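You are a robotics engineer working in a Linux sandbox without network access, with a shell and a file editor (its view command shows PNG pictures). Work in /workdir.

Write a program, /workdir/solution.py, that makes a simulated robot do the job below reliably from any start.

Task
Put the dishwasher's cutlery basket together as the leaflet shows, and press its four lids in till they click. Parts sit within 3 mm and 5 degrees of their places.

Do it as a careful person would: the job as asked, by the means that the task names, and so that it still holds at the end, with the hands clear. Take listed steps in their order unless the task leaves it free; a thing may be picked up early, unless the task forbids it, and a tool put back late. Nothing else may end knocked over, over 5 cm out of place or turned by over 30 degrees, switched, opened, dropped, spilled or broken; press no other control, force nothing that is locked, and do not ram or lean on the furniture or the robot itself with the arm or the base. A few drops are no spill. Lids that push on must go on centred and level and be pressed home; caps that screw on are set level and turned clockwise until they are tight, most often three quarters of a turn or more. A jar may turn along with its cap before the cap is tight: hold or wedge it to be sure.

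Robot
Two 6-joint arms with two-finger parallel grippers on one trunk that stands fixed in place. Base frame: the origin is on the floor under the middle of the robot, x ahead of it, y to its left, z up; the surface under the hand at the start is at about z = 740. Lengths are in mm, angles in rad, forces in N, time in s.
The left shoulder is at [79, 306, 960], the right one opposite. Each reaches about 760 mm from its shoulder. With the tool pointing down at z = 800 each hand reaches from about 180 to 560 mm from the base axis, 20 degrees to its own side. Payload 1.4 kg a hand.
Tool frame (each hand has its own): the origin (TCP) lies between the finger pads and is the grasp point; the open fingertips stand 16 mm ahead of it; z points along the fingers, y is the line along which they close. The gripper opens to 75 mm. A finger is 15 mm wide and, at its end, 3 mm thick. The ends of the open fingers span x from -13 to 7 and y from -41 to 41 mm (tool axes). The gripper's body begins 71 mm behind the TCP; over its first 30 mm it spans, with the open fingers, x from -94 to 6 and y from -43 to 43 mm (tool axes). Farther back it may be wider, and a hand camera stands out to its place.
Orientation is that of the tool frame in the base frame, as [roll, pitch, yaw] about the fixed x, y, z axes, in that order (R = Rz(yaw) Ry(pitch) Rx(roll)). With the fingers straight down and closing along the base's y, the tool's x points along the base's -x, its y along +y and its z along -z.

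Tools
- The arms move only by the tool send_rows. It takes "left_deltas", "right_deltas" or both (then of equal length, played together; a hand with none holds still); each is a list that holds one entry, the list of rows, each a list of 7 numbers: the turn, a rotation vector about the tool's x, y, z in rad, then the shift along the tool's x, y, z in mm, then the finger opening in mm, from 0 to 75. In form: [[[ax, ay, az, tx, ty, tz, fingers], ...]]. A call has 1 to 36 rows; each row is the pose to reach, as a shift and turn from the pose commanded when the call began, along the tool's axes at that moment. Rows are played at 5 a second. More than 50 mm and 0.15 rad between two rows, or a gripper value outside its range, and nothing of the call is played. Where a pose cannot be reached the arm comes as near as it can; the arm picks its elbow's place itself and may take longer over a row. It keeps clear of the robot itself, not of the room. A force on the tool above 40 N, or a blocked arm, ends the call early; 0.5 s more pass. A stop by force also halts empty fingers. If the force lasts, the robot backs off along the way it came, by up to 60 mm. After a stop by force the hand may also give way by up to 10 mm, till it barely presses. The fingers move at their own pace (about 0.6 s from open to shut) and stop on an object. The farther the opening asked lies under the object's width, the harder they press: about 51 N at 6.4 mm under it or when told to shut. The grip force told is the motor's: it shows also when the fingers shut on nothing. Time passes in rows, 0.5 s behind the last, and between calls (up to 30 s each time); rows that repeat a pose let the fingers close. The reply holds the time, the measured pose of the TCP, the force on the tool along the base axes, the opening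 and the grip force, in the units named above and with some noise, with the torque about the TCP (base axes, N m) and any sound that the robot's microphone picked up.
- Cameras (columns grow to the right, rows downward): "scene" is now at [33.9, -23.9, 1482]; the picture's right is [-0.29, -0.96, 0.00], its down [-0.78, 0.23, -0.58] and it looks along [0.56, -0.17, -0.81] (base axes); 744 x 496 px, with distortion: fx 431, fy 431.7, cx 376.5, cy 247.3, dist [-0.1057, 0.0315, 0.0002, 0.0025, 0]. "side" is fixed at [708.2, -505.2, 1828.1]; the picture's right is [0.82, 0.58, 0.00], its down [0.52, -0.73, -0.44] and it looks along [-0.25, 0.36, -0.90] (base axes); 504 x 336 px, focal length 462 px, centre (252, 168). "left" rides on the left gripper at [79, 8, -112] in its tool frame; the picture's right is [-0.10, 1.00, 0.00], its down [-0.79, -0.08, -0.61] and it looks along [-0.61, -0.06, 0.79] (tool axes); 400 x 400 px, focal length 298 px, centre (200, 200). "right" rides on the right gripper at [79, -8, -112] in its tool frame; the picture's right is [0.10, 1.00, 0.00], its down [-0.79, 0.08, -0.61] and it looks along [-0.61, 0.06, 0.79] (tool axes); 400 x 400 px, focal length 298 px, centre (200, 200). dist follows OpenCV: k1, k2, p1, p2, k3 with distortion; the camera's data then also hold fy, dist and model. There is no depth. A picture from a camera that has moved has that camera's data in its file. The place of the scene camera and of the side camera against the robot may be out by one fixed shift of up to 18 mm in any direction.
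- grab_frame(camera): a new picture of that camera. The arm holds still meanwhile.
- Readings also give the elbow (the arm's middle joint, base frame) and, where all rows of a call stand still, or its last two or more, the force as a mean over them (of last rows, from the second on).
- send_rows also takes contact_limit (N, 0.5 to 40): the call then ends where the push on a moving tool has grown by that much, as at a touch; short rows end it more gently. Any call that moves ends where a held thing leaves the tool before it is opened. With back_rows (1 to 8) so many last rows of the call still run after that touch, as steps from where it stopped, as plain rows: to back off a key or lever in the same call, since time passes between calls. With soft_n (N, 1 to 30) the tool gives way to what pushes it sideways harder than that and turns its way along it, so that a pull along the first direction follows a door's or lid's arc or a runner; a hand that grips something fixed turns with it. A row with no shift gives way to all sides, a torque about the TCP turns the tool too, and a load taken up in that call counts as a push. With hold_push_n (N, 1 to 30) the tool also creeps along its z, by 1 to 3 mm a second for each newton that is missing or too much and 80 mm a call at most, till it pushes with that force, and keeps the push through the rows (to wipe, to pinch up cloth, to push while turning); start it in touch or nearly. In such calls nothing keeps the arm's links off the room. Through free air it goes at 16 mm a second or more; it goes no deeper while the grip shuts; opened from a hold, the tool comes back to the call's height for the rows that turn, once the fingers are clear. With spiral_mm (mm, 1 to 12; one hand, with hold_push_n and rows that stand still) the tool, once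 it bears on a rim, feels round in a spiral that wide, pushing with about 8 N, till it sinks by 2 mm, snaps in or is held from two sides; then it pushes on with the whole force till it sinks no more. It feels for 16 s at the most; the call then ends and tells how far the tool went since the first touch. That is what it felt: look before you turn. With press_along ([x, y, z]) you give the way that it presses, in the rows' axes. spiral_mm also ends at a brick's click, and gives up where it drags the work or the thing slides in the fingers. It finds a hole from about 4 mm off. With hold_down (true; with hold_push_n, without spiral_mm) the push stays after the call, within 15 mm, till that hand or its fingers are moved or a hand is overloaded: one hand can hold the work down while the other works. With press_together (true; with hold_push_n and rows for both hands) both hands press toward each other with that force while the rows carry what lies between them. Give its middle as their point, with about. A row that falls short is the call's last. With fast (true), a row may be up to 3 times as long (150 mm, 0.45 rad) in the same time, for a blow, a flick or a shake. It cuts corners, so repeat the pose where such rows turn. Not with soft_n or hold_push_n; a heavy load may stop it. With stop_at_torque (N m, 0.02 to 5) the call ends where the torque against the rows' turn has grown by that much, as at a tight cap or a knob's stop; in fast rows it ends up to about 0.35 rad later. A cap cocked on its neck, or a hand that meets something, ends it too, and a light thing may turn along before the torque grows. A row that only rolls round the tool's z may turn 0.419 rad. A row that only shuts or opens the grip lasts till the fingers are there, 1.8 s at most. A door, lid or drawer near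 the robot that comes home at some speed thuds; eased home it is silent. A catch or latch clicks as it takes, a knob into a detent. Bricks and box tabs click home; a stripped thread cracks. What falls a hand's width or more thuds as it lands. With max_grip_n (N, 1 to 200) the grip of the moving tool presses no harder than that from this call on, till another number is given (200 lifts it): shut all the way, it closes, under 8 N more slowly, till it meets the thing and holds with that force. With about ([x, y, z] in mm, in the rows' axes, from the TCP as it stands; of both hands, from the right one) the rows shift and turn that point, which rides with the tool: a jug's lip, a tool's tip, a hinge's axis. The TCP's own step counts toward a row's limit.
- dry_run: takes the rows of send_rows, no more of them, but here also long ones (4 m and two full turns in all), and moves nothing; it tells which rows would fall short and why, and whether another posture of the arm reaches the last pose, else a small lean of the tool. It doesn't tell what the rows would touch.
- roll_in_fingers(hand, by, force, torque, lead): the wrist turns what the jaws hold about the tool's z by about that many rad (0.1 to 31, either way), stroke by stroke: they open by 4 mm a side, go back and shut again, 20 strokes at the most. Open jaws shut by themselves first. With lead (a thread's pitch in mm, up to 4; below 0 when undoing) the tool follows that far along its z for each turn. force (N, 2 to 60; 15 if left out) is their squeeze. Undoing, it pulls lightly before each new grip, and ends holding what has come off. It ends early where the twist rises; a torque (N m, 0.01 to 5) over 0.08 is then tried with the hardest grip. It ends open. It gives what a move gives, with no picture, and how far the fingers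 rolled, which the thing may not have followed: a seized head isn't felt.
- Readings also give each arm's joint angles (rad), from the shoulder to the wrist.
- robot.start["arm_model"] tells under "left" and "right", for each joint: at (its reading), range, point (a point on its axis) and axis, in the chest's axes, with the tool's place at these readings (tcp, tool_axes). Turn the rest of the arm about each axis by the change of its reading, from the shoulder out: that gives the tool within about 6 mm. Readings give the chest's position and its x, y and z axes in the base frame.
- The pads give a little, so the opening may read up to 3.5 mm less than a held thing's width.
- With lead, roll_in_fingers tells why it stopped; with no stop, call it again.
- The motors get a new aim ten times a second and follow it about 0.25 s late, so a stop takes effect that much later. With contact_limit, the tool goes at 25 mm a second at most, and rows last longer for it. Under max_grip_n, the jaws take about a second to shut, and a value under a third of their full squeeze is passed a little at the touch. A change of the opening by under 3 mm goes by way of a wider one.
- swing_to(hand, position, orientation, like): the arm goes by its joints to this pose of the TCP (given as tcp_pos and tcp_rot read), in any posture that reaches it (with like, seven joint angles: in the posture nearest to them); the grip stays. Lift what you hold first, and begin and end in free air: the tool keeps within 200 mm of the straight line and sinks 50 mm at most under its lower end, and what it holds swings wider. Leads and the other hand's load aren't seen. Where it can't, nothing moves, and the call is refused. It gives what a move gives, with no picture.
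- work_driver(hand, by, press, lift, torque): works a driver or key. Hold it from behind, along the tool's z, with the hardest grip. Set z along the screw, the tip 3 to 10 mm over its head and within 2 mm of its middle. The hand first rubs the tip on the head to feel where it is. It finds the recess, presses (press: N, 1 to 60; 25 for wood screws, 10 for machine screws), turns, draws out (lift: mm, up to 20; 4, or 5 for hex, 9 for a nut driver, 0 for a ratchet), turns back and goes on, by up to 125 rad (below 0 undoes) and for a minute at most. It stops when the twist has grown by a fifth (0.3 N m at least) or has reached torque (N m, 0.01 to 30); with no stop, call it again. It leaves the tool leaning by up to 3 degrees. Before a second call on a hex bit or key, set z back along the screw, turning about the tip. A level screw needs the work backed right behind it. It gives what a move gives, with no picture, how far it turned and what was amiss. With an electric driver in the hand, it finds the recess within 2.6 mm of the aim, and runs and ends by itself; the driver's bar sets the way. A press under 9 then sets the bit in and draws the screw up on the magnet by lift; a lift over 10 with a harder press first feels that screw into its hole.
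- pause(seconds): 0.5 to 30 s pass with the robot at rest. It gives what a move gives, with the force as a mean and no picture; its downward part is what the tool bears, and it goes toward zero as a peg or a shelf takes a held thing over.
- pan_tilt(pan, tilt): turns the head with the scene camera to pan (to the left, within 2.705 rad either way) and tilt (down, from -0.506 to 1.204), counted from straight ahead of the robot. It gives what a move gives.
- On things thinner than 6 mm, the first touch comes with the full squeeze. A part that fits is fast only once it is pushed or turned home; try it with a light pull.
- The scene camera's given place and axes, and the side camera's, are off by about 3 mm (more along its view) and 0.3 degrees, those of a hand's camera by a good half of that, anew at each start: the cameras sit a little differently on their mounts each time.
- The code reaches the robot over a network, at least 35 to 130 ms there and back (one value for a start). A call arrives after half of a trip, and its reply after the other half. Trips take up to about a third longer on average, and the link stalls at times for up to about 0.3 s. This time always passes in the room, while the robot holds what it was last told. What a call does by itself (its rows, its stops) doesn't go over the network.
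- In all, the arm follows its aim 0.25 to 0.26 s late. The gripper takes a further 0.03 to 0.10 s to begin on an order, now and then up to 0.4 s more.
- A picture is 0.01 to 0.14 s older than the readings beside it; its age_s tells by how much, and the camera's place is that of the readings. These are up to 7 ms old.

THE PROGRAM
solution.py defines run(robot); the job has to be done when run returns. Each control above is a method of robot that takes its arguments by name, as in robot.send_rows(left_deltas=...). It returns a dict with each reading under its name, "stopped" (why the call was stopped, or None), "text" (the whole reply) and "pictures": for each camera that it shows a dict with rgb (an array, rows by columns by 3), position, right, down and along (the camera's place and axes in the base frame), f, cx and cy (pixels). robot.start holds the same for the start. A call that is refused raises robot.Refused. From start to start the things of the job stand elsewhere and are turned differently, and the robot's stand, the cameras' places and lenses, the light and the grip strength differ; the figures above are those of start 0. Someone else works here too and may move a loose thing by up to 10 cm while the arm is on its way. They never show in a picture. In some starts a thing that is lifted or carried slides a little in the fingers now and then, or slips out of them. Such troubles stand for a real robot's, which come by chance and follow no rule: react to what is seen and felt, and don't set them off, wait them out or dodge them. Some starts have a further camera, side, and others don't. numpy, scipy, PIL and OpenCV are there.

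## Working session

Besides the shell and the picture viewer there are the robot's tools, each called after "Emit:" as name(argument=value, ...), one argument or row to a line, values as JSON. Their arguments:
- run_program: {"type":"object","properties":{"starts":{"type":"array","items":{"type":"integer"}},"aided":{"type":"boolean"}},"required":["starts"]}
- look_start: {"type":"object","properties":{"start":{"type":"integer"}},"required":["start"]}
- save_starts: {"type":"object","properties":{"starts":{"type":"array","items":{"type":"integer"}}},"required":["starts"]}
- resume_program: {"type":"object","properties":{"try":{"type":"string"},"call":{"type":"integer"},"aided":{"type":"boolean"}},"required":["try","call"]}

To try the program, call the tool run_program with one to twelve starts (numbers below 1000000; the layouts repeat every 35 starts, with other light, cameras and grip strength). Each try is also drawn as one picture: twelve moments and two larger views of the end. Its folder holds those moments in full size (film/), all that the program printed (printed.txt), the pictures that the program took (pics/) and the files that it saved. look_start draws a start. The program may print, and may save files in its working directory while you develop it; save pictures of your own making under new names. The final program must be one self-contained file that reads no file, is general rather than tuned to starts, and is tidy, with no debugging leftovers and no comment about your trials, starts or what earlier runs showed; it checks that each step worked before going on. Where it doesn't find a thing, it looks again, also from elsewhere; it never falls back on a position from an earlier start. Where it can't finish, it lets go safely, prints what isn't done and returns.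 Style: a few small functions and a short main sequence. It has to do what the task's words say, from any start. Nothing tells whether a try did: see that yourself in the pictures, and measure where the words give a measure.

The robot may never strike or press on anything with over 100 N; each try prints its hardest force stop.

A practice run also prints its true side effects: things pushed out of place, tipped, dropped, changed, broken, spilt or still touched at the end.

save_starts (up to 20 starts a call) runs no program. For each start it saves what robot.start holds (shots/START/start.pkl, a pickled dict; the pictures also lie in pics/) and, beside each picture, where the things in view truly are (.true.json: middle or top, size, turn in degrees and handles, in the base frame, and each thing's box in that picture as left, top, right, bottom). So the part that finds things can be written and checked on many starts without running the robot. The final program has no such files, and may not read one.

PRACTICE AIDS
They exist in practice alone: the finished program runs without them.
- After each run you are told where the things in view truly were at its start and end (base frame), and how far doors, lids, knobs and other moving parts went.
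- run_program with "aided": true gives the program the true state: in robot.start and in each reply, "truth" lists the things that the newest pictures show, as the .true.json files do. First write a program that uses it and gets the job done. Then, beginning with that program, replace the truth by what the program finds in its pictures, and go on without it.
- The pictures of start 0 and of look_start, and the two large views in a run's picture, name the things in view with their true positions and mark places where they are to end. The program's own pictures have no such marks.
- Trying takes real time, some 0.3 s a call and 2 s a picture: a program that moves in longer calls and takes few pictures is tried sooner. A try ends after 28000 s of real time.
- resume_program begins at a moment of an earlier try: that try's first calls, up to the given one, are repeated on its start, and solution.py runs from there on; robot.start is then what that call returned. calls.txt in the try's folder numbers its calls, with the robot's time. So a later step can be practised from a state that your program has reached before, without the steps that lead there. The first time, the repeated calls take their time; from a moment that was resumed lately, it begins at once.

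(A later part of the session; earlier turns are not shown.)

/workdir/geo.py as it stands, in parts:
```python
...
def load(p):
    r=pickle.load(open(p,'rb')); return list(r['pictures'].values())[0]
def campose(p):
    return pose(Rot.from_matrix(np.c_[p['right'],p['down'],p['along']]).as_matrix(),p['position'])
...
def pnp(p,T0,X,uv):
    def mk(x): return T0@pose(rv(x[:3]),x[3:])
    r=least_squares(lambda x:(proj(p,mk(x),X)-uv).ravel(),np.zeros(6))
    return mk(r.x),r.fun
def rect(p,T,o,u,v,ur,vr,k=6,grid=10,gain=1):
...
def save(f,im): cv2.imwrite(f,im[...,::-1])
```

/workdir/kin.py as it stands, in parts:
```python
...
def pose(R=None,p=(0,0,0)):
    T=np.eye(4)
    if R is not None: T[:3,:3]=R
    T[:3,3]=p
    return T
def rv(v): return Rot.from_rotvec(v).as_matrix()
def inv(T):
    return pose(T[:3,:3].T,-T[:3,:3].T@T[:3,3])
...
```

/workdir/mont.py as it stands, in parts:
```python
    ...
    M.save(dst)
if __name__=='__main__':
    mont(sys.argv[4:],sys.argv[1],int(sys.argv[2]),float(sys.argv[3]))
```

View /workdir/v/a.png

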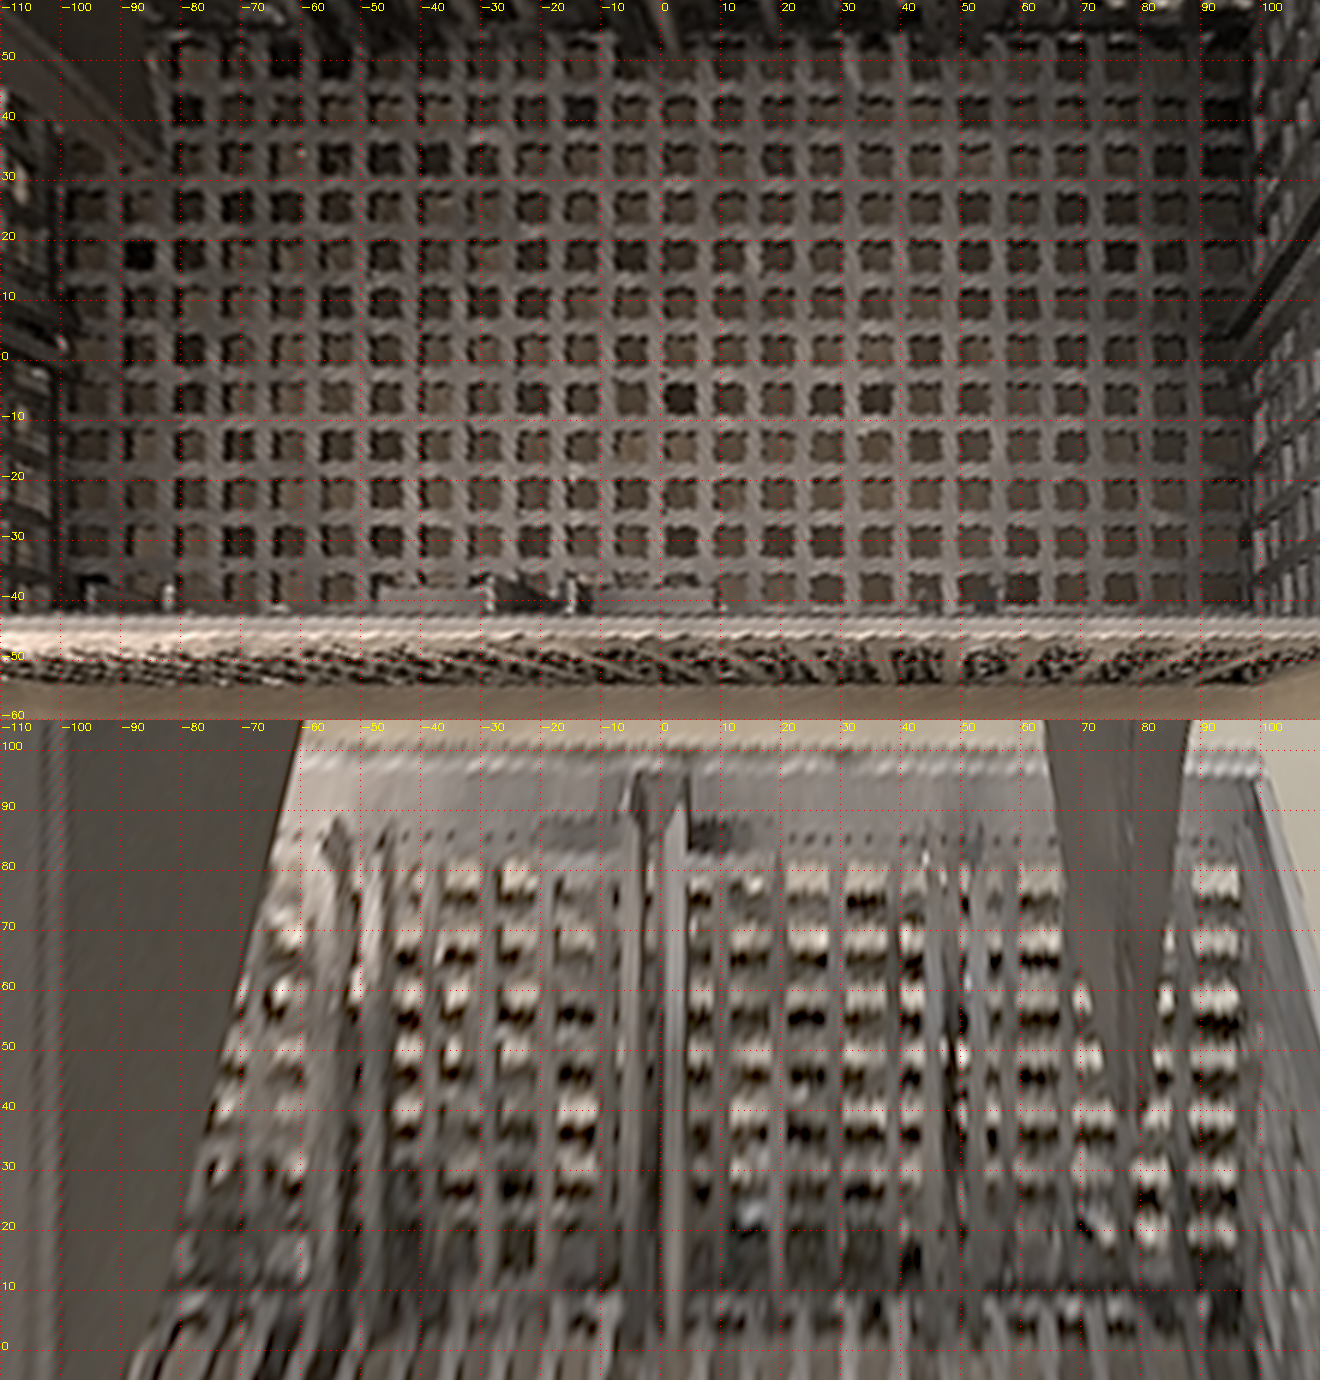

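```bash
cd /workdir; cat > trk.py <<'E'
import numpy as np, cv2
from kin import *
def box(x,y,z): return [[sorted(x)[0],sorted(y)[0],sorted(z)[0]],[sorted(x)[1],sorted(y)[1],sorted(z)[1]]]
def lattice(lo,hi,counts,bar):
    out=[]
    for a,n in enumerate(counts):
        for c in np.linspace(lo[a],hi[a]-bar,n+1) if n else []:
            b=np.array([lo,hi],float); b[:,a]=c,c+bar; out.append(b)
    return out
def mirror(boxes,*axes):
    boxes=list(np.array(boxes,float))
    for a in axes:
        s=np.ones(3);s[a]=-1
        boxes+=[np.sort(b*s,axis=0) for b in boxes]
    return boxes
class Shape:
    def __init__(s,boxes,step=2.,cell=20.):
        s.boxes=B=np.unique(np.round(np.array(boxes,float),3),axis=0)
        P=[];K=[]
        for lo,hi in B:
            for a in range(3):
                b,c=(a+1)%3,(a+2)%3
                t=(np.arange(np.ceil(lo[a]/step-.5+.2),np.floor(hi[a]/step-.5-.2)+1)+.5)*step
                for sb in (-1,1):
                    for sc in (-1,1):
                        p=np.zeros((len(t),3));p[:,a]=t;p[:,b]=hi[b] if sb>0 else lo[b];p[:,c]=hi[c] if sc>0 else lo[c]
                        P.append(p);K.append(np.tile([a,sb,sc],(len(t),1)))
        PK=np.unique(np.c_[np.vstack(P),np.vstack(K)],axis=0);P=PK[:,:3];K=PK[:,3:].astype(int)
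        I=np.eye(3);D=I[K[:,0]];U=I[(K[:,0]+1)%3]*K[:,1:2];V=I[(K[:,0]+2)%3]*K[:,2:3]
        keep=np.ones(len(P),bool)
        for o in (U+V,U-V,V-U):
            Q=P+.1*o
            keep&=~((Q[:,None]>B[:,0])&(Q[:,None]<B[:,1])).all(2).any(1)
        s.P,s.D,s.U,s.V=P[keep],D[keep],U[keep],V[keep]
        key=np.c_[np.where(s.D>0,np.floor(s.P/cell+.5),s.P),K[keep]]
        s.seg=np.unique(key,axis=0,return_inverse=True)[1].ravel()
def hidden(boxes,eye,P):
    inv_=(1/(P-eye+1e-9)).astype(np.float32)
    b=(boxes-eye).astype(np.float32)
    near=np.zeros((len(P),len(b)),np.float32);far=np.ones_like(near)
    for a in range(3):
        t0=inv_[:,a,None]*b[:,0,a];t1=inv_[:,a,None]*b[:,1,a]
        near=np.maximum(near,np.minimum(t0,t1));far=np.minimum(far,np.maximum(t0,t1))
    return (near<far).any(1)
def visible(sh,T):
    eye=inv(T)[:3,3]
    v=(((eye-sh.P)*sh.U).sum(1)>0)|(((eye-sh.P)*sh.V).sum(1)>0)
    v[v]=~hidden(sh.boxes,eye,(sh.P+.05*(sh.U+sh.V))[v])
    return v
def proj(p,T,X):
    Y=np.asarray(X,float)@T[:3,:3].T+T[:3,3]
    return Y[...,:2]/np.maximum(Y[...,2:],1)*p['f']+[p['cx']-.5,p['cy']-.5]
def grads(p,sig=.6):
    g=np.log(p['rgb'].astype(np.float32).mean(2)+20)
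    g=cv2.GaussianBlur(g,(0,0),sig)
    return np.dstack([cv2.Sobel(g,cv2.CV_32F,1,0,ksize=1),cv2.Sobel(g,cv2.CV_32F,0,1,ksize=1)])/2
def draw(p,items,k=3,box=None):
    im=cv2.resize((255*(p['rgb']/255.)**.7).astype(np.uint8),None,fx=k,fy=k,interpolation=cv2.INTER_CUBIC)
    for sh,T in items:
        for u,v in ((proj(p,T,sh.P[visible(sh,T)])+.5)*k).astype(int):
            if 0<=u<im.shape[1] and 0<=v<im.shape[0]: im[v,u]=(0,255,0)
    if box: im=im[int(box[1]*k):int(box[3]*k),int(box[0]*k):int(box[2]*k)]
    return im
E
python3 - <<'E'
from geo import *
# homography of the floor lattice from hole centres, then the camera from it
p=load('runs/003_start11/a2.pkl')
B=pose(rv([0,0,np.radians(-91)]),[401,-50,740])
T0=inv(campose(p))@B
X=np.array([[101,-55,95],[-101,-55,95],[101,55,95],[-101,55,95]])
uv=np.array([[108,60],[1147,431],[44,630]])/3.5+[60,0]-.5
T,f=pnp(p,T0,X[:3],uv)
import trk
from trk import box,lattice,mirror,Shape
from scipy.optimize import minimize
def basket(fx=98,fy=52,fb=3,wx=101,ey=52,wb=3,z0=0,z1=85,t=3,ft=3,nx=20,ny=10):
    b=lattice((-fx,-fy,0),(fx,fy,ft),(24,13,0),fb)
    b+=mirror(lattice((-wx,55-t,z0),(wx,55,z1),(nx,0,8),wb)+[box((-101,101),(55-t,55),(85,95))],1)
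    b+=mirror(lattice((101-t,-ey,z0),(101,ey,z1),(0,ny,8),wb)+[box((101-t,101),(-55,55),(85,95))],0)
    return b
# show rectified close pictures using the same camera error
E0=inv(campose(p)@T)@B
for n in ['a0','a2']:
    q=load(f'runs/004_start11/{n}.pkl')
    print(n,trk.proj(q,inv(campose(q))@campose(p)@T,X))
q=load('runs/004_start11/a0.pkl')
Tq=inv(campose(q))@campose(p)@T
save('v/a.png',trk.draw(q,[(Shape([box((-101,101),(-55,55),(0,95))]),Tq)],3.5,(0,0,400,260)))
E
```

```text
a0 [[-44.43202991  16.86993286]
 [436.69103307  73.26673319]
 [ 28.16618895 220.32162161]
 [337.04198842 239.89322072]]
a2 [[-127.11116683 -270.42469564]
 [ 588.228644    183.01664228]
 [ -14.46241502  180.49246393]
 [ 343.0195246   265.37643165]]
```

View /workdir/v/a.png

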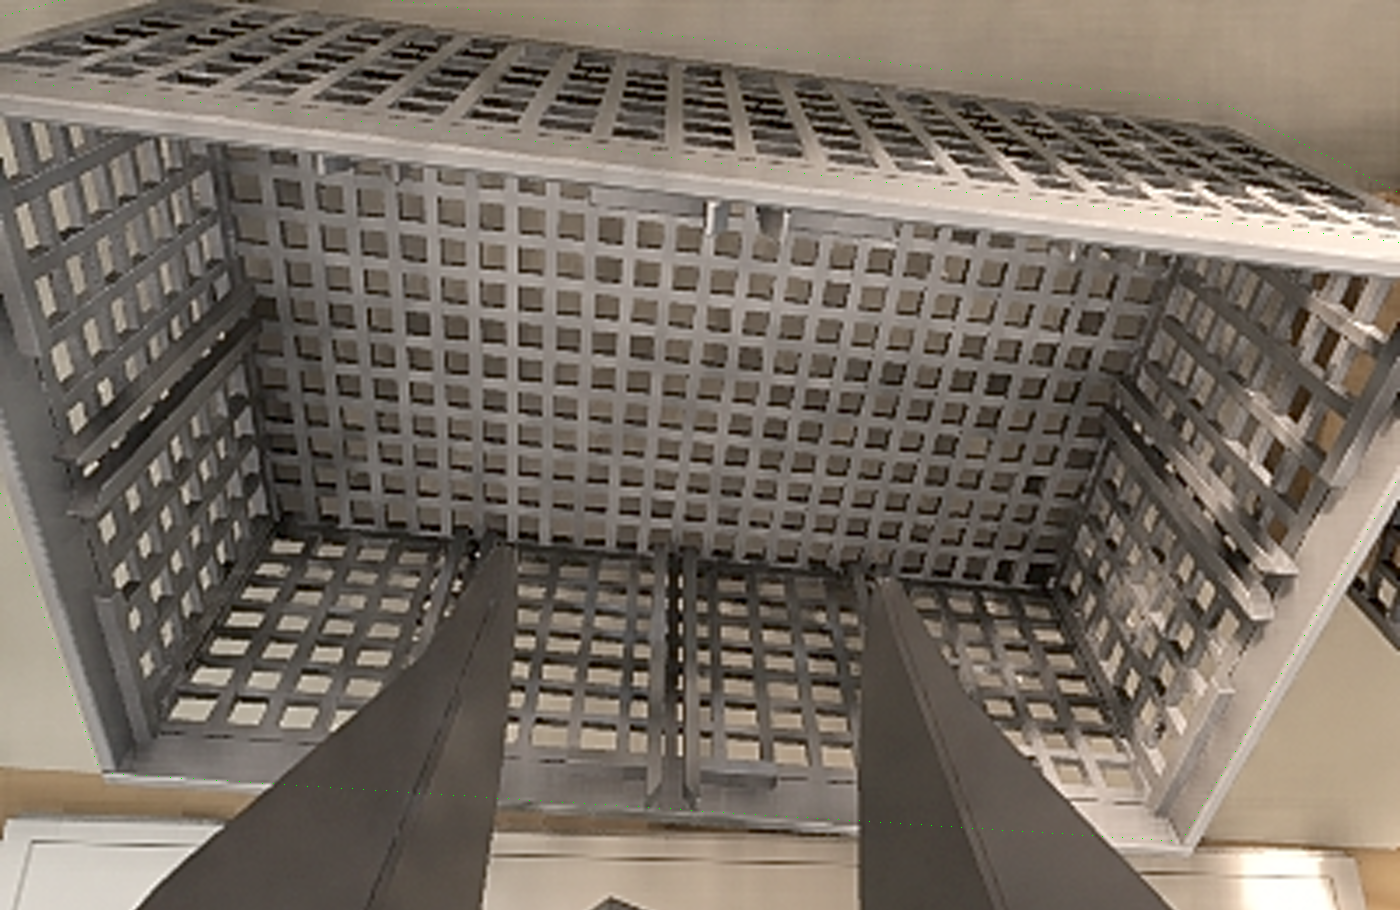

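```bash
cd /workdir; cat > g1.py <<'E'
from geo import *
import trk
from trk import box,lattice,mirror,Shape,visible,grads
from scipy.optimize import minimize
from scipy.ndimage import map_coordinates
def refine(p,sh,T,sigs=(1.5,.8,.6)):
    for sig in sigs:
        G=grads(p,sig); v=visible(sh,T); P=sh.P[v];D=sh.D[v];seg=sh.seg[v]
        u=proj(p,T,P);d=proj(p,T,P+D*.1)-u; L=np.linalg.norm(d,axis=1);n=np.c_[-d[:,1],d[:,0]]/L[:,None]
        ok=(u>2).all(1)&(u<397).all(1)&(u[:,1]<np.where((u[:,0]>145)&(u[:,0]<240),300,150+np.minimum(abs(u[:,0]-140),abs(u[:,0]-250))*.7))
        P,n,seg,L=P[ok],n[ok],seg[ok],L[ok]
        mk=lambda x:T@pose(rv(x[:3]/100),x[3:])
        def f(x):
            u=proj(p,mk(x),P)[:,::-1].T
            g=map_coordinates(G[...,0],u,order=1)*n[:,0]+map_coordinates(G[...,1],u,order=1)*n[:,1]
            return -np.abs(np.bincount(seg,np.tanh(g*10)*L)).sum()/L.sum()
        r=minimize(f,np.zeros(6),method='Powell',options=dict(xtol=.01,ftol=1e-4,direc=np.eye(6)*.2));T=mk(r.x)
    return T,-r.fun
if __name__=='__main__':
    q=load('runs/004_start11/a0.pkl')
    B=pose(rv([0,0,np.radians(-91)]),[401,-50,740])
    X=[(101,55,95),(-101,55,95),(101,-55,0),(-101,-55,0),(98,52,3),(-98,52,3)]
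    uv=np.array([(105,775),(1192,856),(160,0),(1238,127),(280,520),(1055,587)])/3.5-.5
    T,f=pnp(q,inv(campose(q))@B,X,uv);print(f.round(1))
    pickle.dump(T,open('v/T.pkl','wb'))
    save('v/a.png',np.vstack([rect(q,T,[0,0,3],[1,0,0],[0,1,0],(-110,110),(-30,60),6,gain=.6),rect(q,T,[0,52,0],[1,0,0],[0,0,1],(-110,110),(-5,100),6,gain=.6)]))
    im=rect(q,T,[0,0,3],[1,0,0],[0,1,0],(-105,105),(-20,40),10,grid=1000).mean(2)
    def edges(pr,a0,k=10,thr=.3):
        g=np.gradient(pr);m=np.abs(g).max()
        return [(round(a0+i/k,1),int(np.sign(g[i]))) for i in range(1,len(g)-1) if abs(g[i])>thr*m and abs(g[i])>=abs(g[i-1]) and abs(g[i])>abs(g[i+1])]
    print(edges(im.mean(0),-105))
    im=rect(q,T,[0,0,3],[1,0,0],[0,1,0],(-80,80),(-30,56),10,grid=1000).mean(2)
    print(edges(im.mean(1)[::-1],-29.9))
E
python3 g1.py
```

```text
[-0.9  3.  -1.   1.4  4.2 -0.9 -1.4 -2.8 -0.6 -0.5 -0.7 -0.8]
[(-100.1, -1), (-87.9, -1), (-82.6, 1), (-80.0, -1), (-71.9, -1), (-70.8, 1), (-66.6, 1), (-63.9, -1), (-58.5, 1), (-55.9, -1), (-54.8, 1), (-50.5, 1), (-47.9, -1), (-42.4, 1), (-39.8, -1), (-34.4, 1), (-31.8, -1), (-26.4, 1), (-23.7, -1), (-18.3, 1), (-15.7, -1), (-10.2, 1), (-7.5, -1), (-2.2, 1), (0.5, -1), (0.8, -1), (6.1, 1), (8.7, -1), (14.1, 1), (16.8, -1), (22.2, 1), (24.9, -1), (30.3, 1), (33.1, -1), (37.6, -1), (38.5, 1), (41.0, -1), (46.6, 1), (49.2, -1), (54.8, 1), (57.4, -1), (63.0, 1), (65.7, -1), (70.0, -1), (71.0, 1), (73.8, -1), (79.4, 1), (87.4, 1), (99.6, 1)]
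[(-28.5, 1), (-27.0, 1), (-25.5, -1), (-20.1, 1), (-17.6, -1), (-13.6, -1), (-12.3, 1), (-9.7, -1), (-5.7, -1), (-4.5, 1), (-2.0, -1), (-0.1, 1), (0.1, -1), (2.0, -1), (3.4, 1), (6.0, -1), (10.1, -1), (11.1, 1), (13.7, -1), (17.7, -1), (19.1, 1), (21.9, -1), (25.6, -1), (27.0, 1), (29.8, -1), (33.5, -1), (34.9, 1), (37.7, -1), (41.3, -1), (42.7, 1), (45.5, -1), (50.1, -1), (52.2, 1), (53.5, -1)]
```

View /workdir/v/a.png

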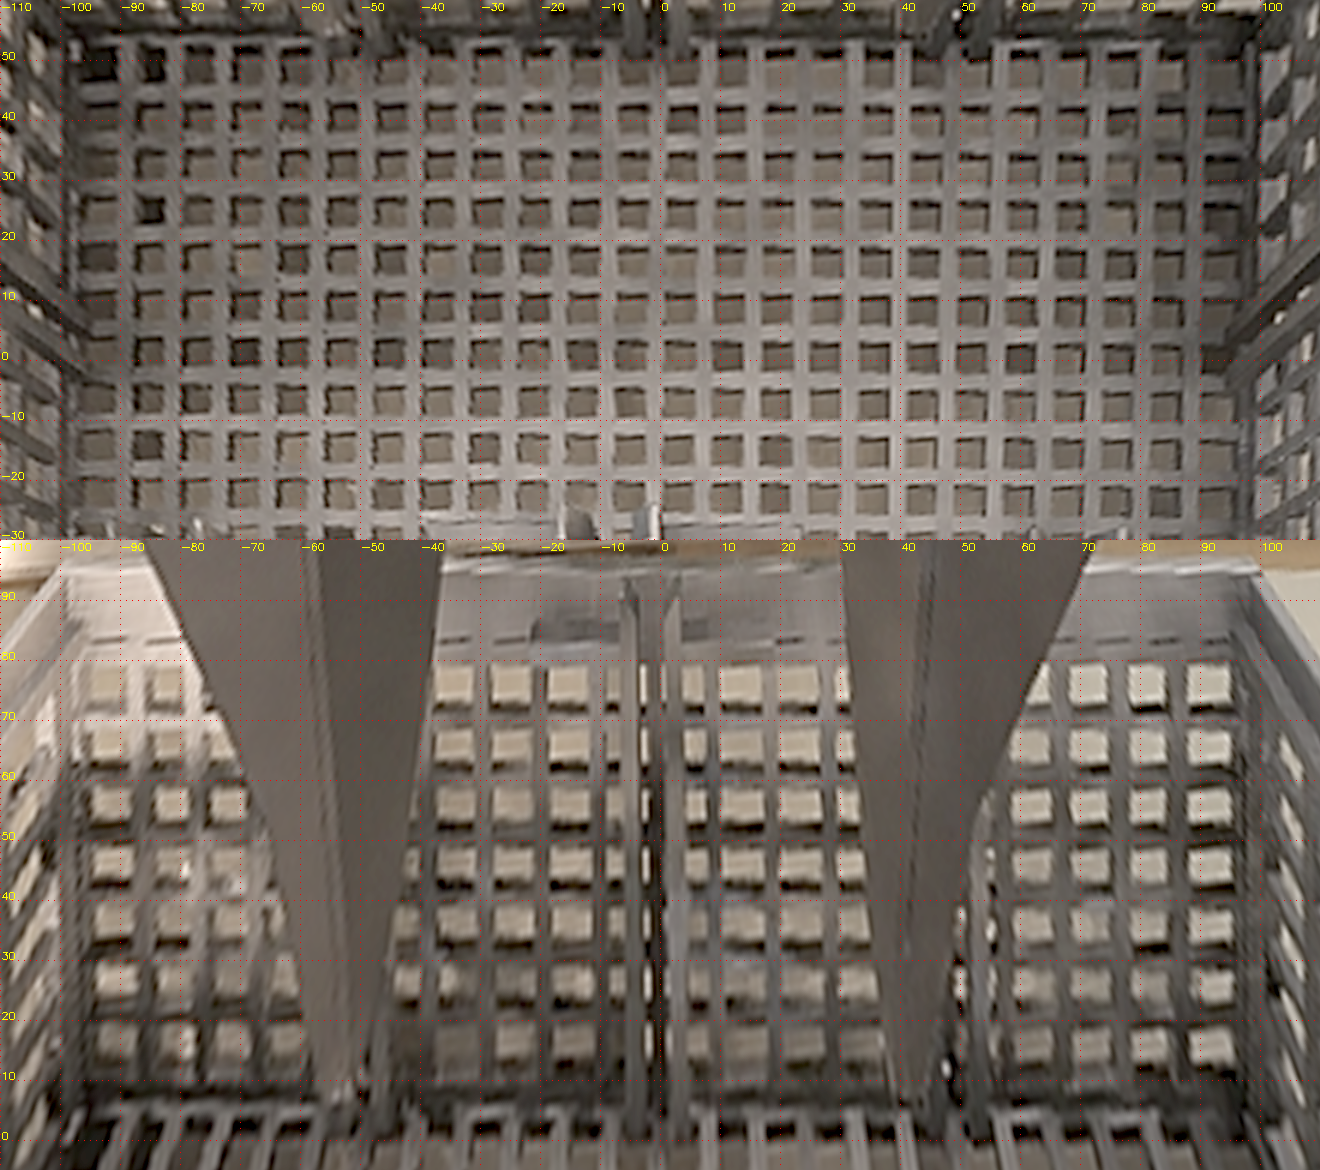

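```bash
cd /workdir; cat > g2.py <<'E'
from g1 import *
def lattice(lo,hi,counts,bar,frame=4):
    out=[]
    for a,n in enumerate(counts):
        if not n: continue
        c=np.linspace(lo[a]+frame,hi[a]-frame,n+1)[1:-1]
        for s in [(lo[a],lo[a]+frame),(hi[a]-frame,hi[a])]+[(x-bar/2,x+bar/2) for x in c]:
            b=np.array([lo,hi],float); b[:,a]=s; out.append(b)
    return out
def basket(fb=2.7,wb=3,z1=84,t=3,ft=3,ey=52):
    b=lattice((-101,-55,0),(101,55,ft),(24,13,0),fb)
    b+=mirror(lattice((-101,55-t,0),(101,55,z1),(20,0,8),wb)+[box((-101,101),(55-t,55),(z1,95))],1)
    b+=mirror(lattice((101-t,-ey,0),(101,ey,z1),(0,10,8),wb)+[box((101-t,101),(-55,55),(z1,95))],0)
    return b
def edges(pr,a0,k=10,thr=.3):
    g=np.gradient(pr);m=np.abs(g).max()
    return ' '.join(f"{a0+i/k:.1f}{'+' if g[i]>0 else '-'}" for i in range(1,len(g)-1) if abs(g[i])>thr*m and abs(g[i])>=abs(g[i-1]) and abs(g[i])>abs(g[i+1]))
if __name__=='__main__':
    q=load('runs/004_start11/a0.pkl')
    T=pickle.load(open('v/T.pkl','rb'))@pose(None,[-1,1,0])
    sh=Shape(basket())
    T,s=refine(q,sh,T,(1,.6,.6));print(s)
    W=campose(q)@T
    Ts={'runs/004_start11/a0.pkl':T}
    for n in ['003_start11/a2','003_start11/a3','003_start11/a4','003_start11/a5','004_start11/a1','004_start11/a2','004_start11/a3','004_start11/a4','004_start11/a5','004_start11/a6','004_start11/a7']:
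        p=load(f'runs/{n}.pkl')
        rng=np.random.default_rng(0)
        best=max((refine(p,sh,inv(campose(p))@W@pose(rv([0,0,rng.normal()*.02]),rng.normal(size=3)*3),(2,1)) for i in range(6)),key=lambda r:r[1])
        Tn,s=refine(p,sh,best[0],(.6,.6))
        Wn=campose(p)@Tn
        print(n,round(s,3),Wn[:3,3].round(1),Rot.from_matrix(Wn[:3,:3]).as_euler('xyz',degrees=True).round(1),flush=True)
        Ts[f'runs/{n}.pkl']=Tn
    pickle.dump(Ts,open('v/Ts.pkl','wb'))
    save('v/a.png',np.vstack([rect(q,T,[0,52,0],[1,0,0],[0,0,1],(-110,110),(-5,100),6,gain=.6),np.hstack([rect(q,T,[s*98,0,0],[0,1,0],[0,0,1],(-55,55),(-5,100),6,gain=.6) for s in(1,-1)])]))
E
time python3 g2.py
```

```text
0.6309791595979852
003_start11/a2 0.63 [403.9 -53.2 746.3] [  3.9  -0.9 -90.8]
003_start11/a3 0.641 [396.3 -54.1 745.3] [ -1.   -0.5 -90.8]
003_start11/a4 0.654 [399.6 -53.8 744.7] [ -0.6  -0.7 -90.8]
003_start11/a5 0.703 [399.3 -54.  745.2] [ -0.2  -0.7 -90.8]
004_start11/a1 0.693 [399.8 -51.1 742.8] [ -0.5  -0.3 -90.8]
004_start11/a2 0.627 [402.4 -53.7 742.7] [ -1.9  -0.3 -90.8]
004_start11/a3 0.622 [401.3 -52.  741.4] [ -0.5  -0.7 -90.7]
004_start11/a4 0.625 [400.9 -52.4 744.4] [ -0.8   0.5 -90.6]
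004_start11/a5 0.613 [402.  -51.8 744. ] [ -1.2  -0.1 -90.5]
004_start11/a6 0.457 [402.5 -53.  746.8] [ -0.7  -0.3 -91.2]
004_start11/a7 0.58 [393.4 -56.1 747.2] [ -6.   -2.2 -90.5]
real	0m34.184s
user	0m32.810s
sys	0m1.305s
```

View /workdir/v/a.png

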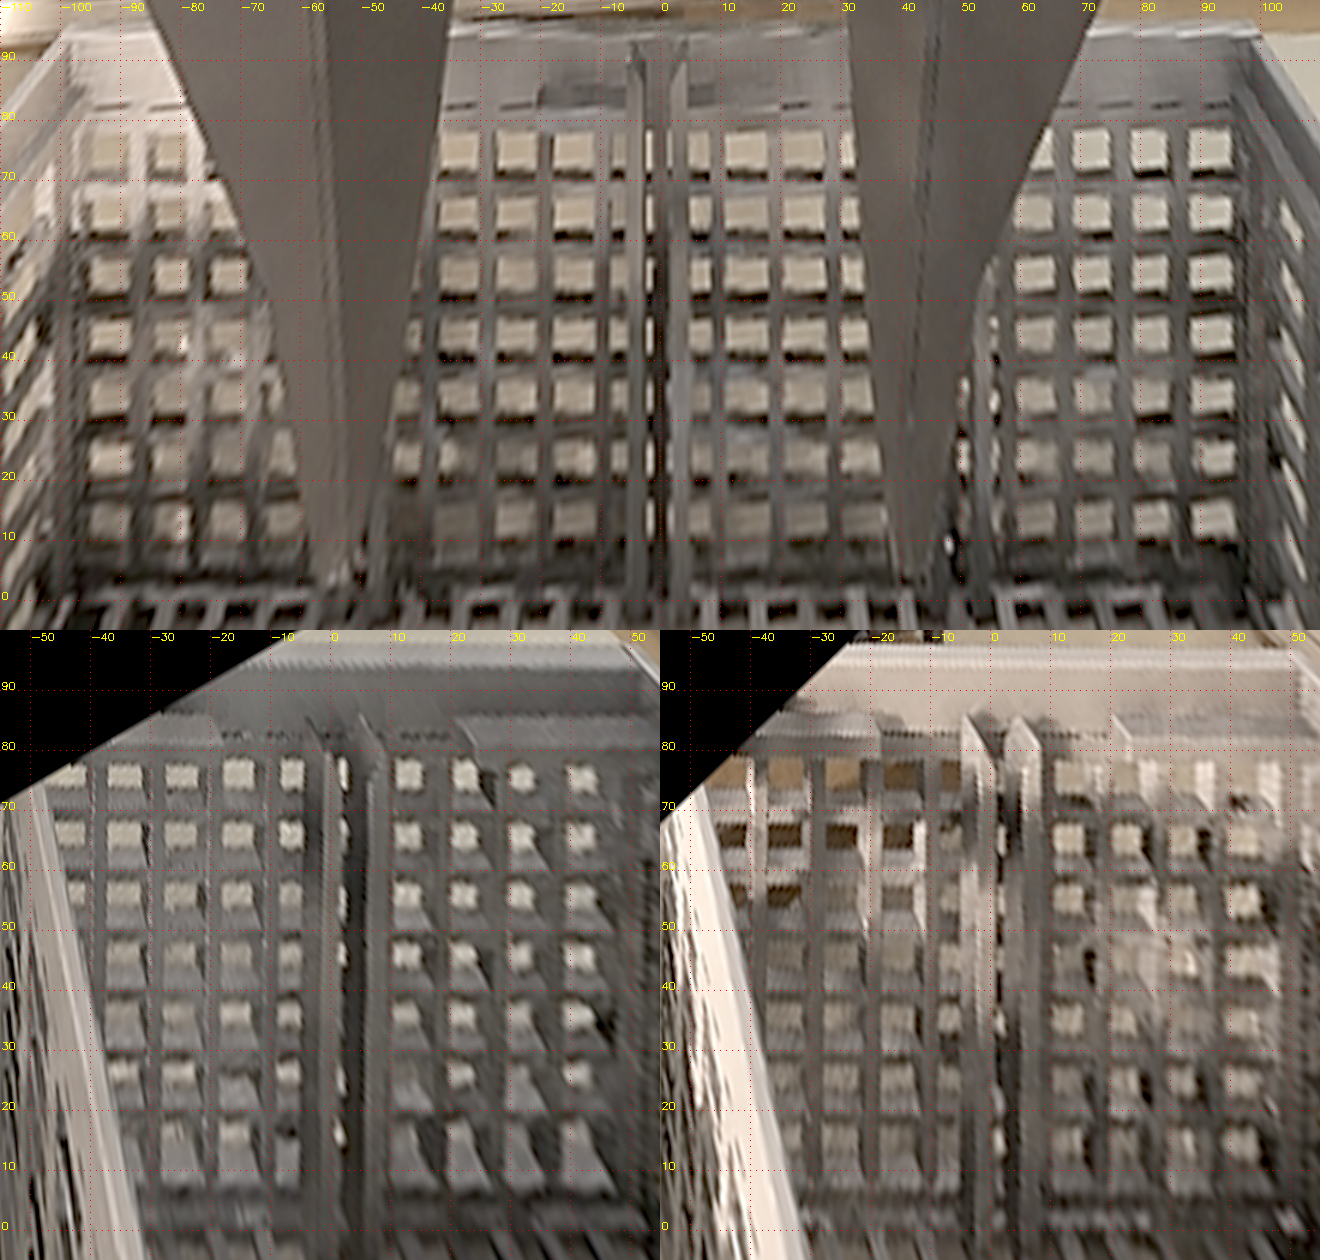

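```bash
cd /workdir; cat > g3.py <<'E'
from g2 import *
def basket(fb=2.7,wb=3,z1=83,t=3,ft=3,ey=52,z0=3,H=95,X=101,Y=55):
    b=lattice((-X,-Y,0),(X,Y,ft),(24,13,0),fb)
    b+=mirror(lattice((-X,Y-t,z0),(X,Y,z1),(20,0,7),wb)+[box((-X,X),(Y-t,Y),(z1,H))],1)
    b+=mirror(lattice((X-t,-ey,z0),(X,ey,z1),(0,10,7),wb)+[box((X-t,X),(-Y,Y),(z1,H))],0)
    return b
if __name__=='__main__':
    Ts=pickle.load(open('v/Ts.pkl','rb'))
    sh=Shape(basket());rng=np.random.default_rng(0)
    W=campose(load('runs/004_start11/a1.pkl'))@Ts['runs/004_start11/a1.pkl']
    for n in Ts:
        p=load(n)
        best=max((refine(p,sh,(Ts[n] if i%2 else inv(campose(p))@W)@pose(rv([0,0,rng.normal()*.01]),rng.normal(size=3)*1.5),(1.5,.8)) for i in range(8)),key=lambda r:r[1])
        Ts[n],s=refine(p,sh,best[0],(.6,.6))
        Wn=campose(p)@Ts[n]
        print(n,round(s,3),Wn[:3,3].round(1),Rot.from_matrix(Wn[:3,:3]).as_euler('xyz',degrees=True).round(1),flush=True)
    pickle.dump(Ts,open('v/Ts.pkl','wb'))
    N=['runs/004_start11/a%d.pkl'%i for i in (0,1,2,4,5)]
    for k,vals in dict(fb=(2.2,2.4,2.6,2.8,3,3.2),wb=(2.2,2.4,2.6,2.8,3,3.2,3.4),z1=(82,82.5,83,83.5),t=(2.4,2.7,3,3.3),ft=(2.4,2.7,3,3.3),ey=(51.5,52,52.5),z0=(2,2.5,3,3.5),H=(94,94.5,95,95.5),X=(100.5,101,101.5),Y=(54.5,55,55.5)).items():
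        o=[]
        for v in vals:
            sh=Shape(basket(**{k:v}));o.append((v,round(float(np.mean([refine(load(n),sh,Ts[n],(.6,))[1] for n in N])),4)))
        print(k,o,flush=True)
E
time python3 g3.py
```

```text
runs/004_start11/a0.pkl 0.644 [399.3 -51.7 742.7] [ -0.5  -0.5 -90.8]
runs/003_start11/a2.pkl 0.667 [396.1 -53.1 744.8] [  1.7  -0.9 -90.9]
runs/003_start11/a3.pkl 0.646 [396.1 -54.5 747.4] [ -1.2  -1.1 -90.9]
runs/003_start11/a4.pkl 0.705 [399.9 -53.4 742.9] [ -0.6  -0.2 -90.5]
runs/003_start11/a5.pkl 0.715 [399.3 -53.9 744.7] [ -0.1  -0.4 -90.7]
runs/004_start11/a1.pkl 0.731 [399.7 -51.1 743.4] [ -0.5  -0.4 -90.8]
runs/004_start11/a2.pkl 0.731 [402.9 -53.6 741.8] [ -0.5  -0.2 -90.8]
runs/004_start11/a3.pkl 0.699 [401.2 -51.7 742.1] [ -0.4  -0.8 -90.9]
runs/004_start11/a4.pkl 0.662 [400.9 -52.5 743.9] [ -0.7  -0.3 -90.8]
runs/004_start11/a5.pkl 0.647 [401.9 -51.5 742.6] [ -0.7   0.9 -90.6]
runs/004_start11/a6.pkl 0.606 [402.6 -52.8 742.1] [ -1.    0.3 -90.9]
runs/004_start11/a7.pkl 0.628 [402.2 -54.4 742.5] [ -0.7  -0.1 -91. ]
fb [(2.2, 0.6837), (2.4, 0.6857), (2.6, 0.6852), (2.8, 0.684), (3, 0.6792), (3.2, 0.6709)]
wb [(2.2, 0.6736), (2.4, 0.6769), (2.6, 0.6769), (2.8, 0.678), (3, 0.683), (3.2, 0.6839), (3.4, 0.6788)]
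z1 [(82, 0.6875), (82.5, 0.6855), (83, 0.683), (83.5, 0.6798)]
t [(2.4, 0.6998), (2.7, 0.6956), (3, 0.683), (3.3, 0.67)]
ft [(2.4, 0.6738), (2.7, 0.6754), (3, 0.683), (3.3, 0.685)]
ey [(51.5, 0.6774), (52, 0.683), (52.5, 0.6809)]
z0 [(2, 0.6721), (2.5, 0.6771), (3, 0.683), (3.5, 0.684)]
H [(94, 0.6819), (94.5, 0.6844), (95, 0.683), (95.5, 0.6824)]
X [(100.5, 0.6765), (101, 0.683), (101.5, 0.6856)]
Y [(54.5, 0.6729), (55, 0.683), (55.5, 0.6739)]
real	1m32.576s
user	1m28.069s
sys	0m3.686s
```

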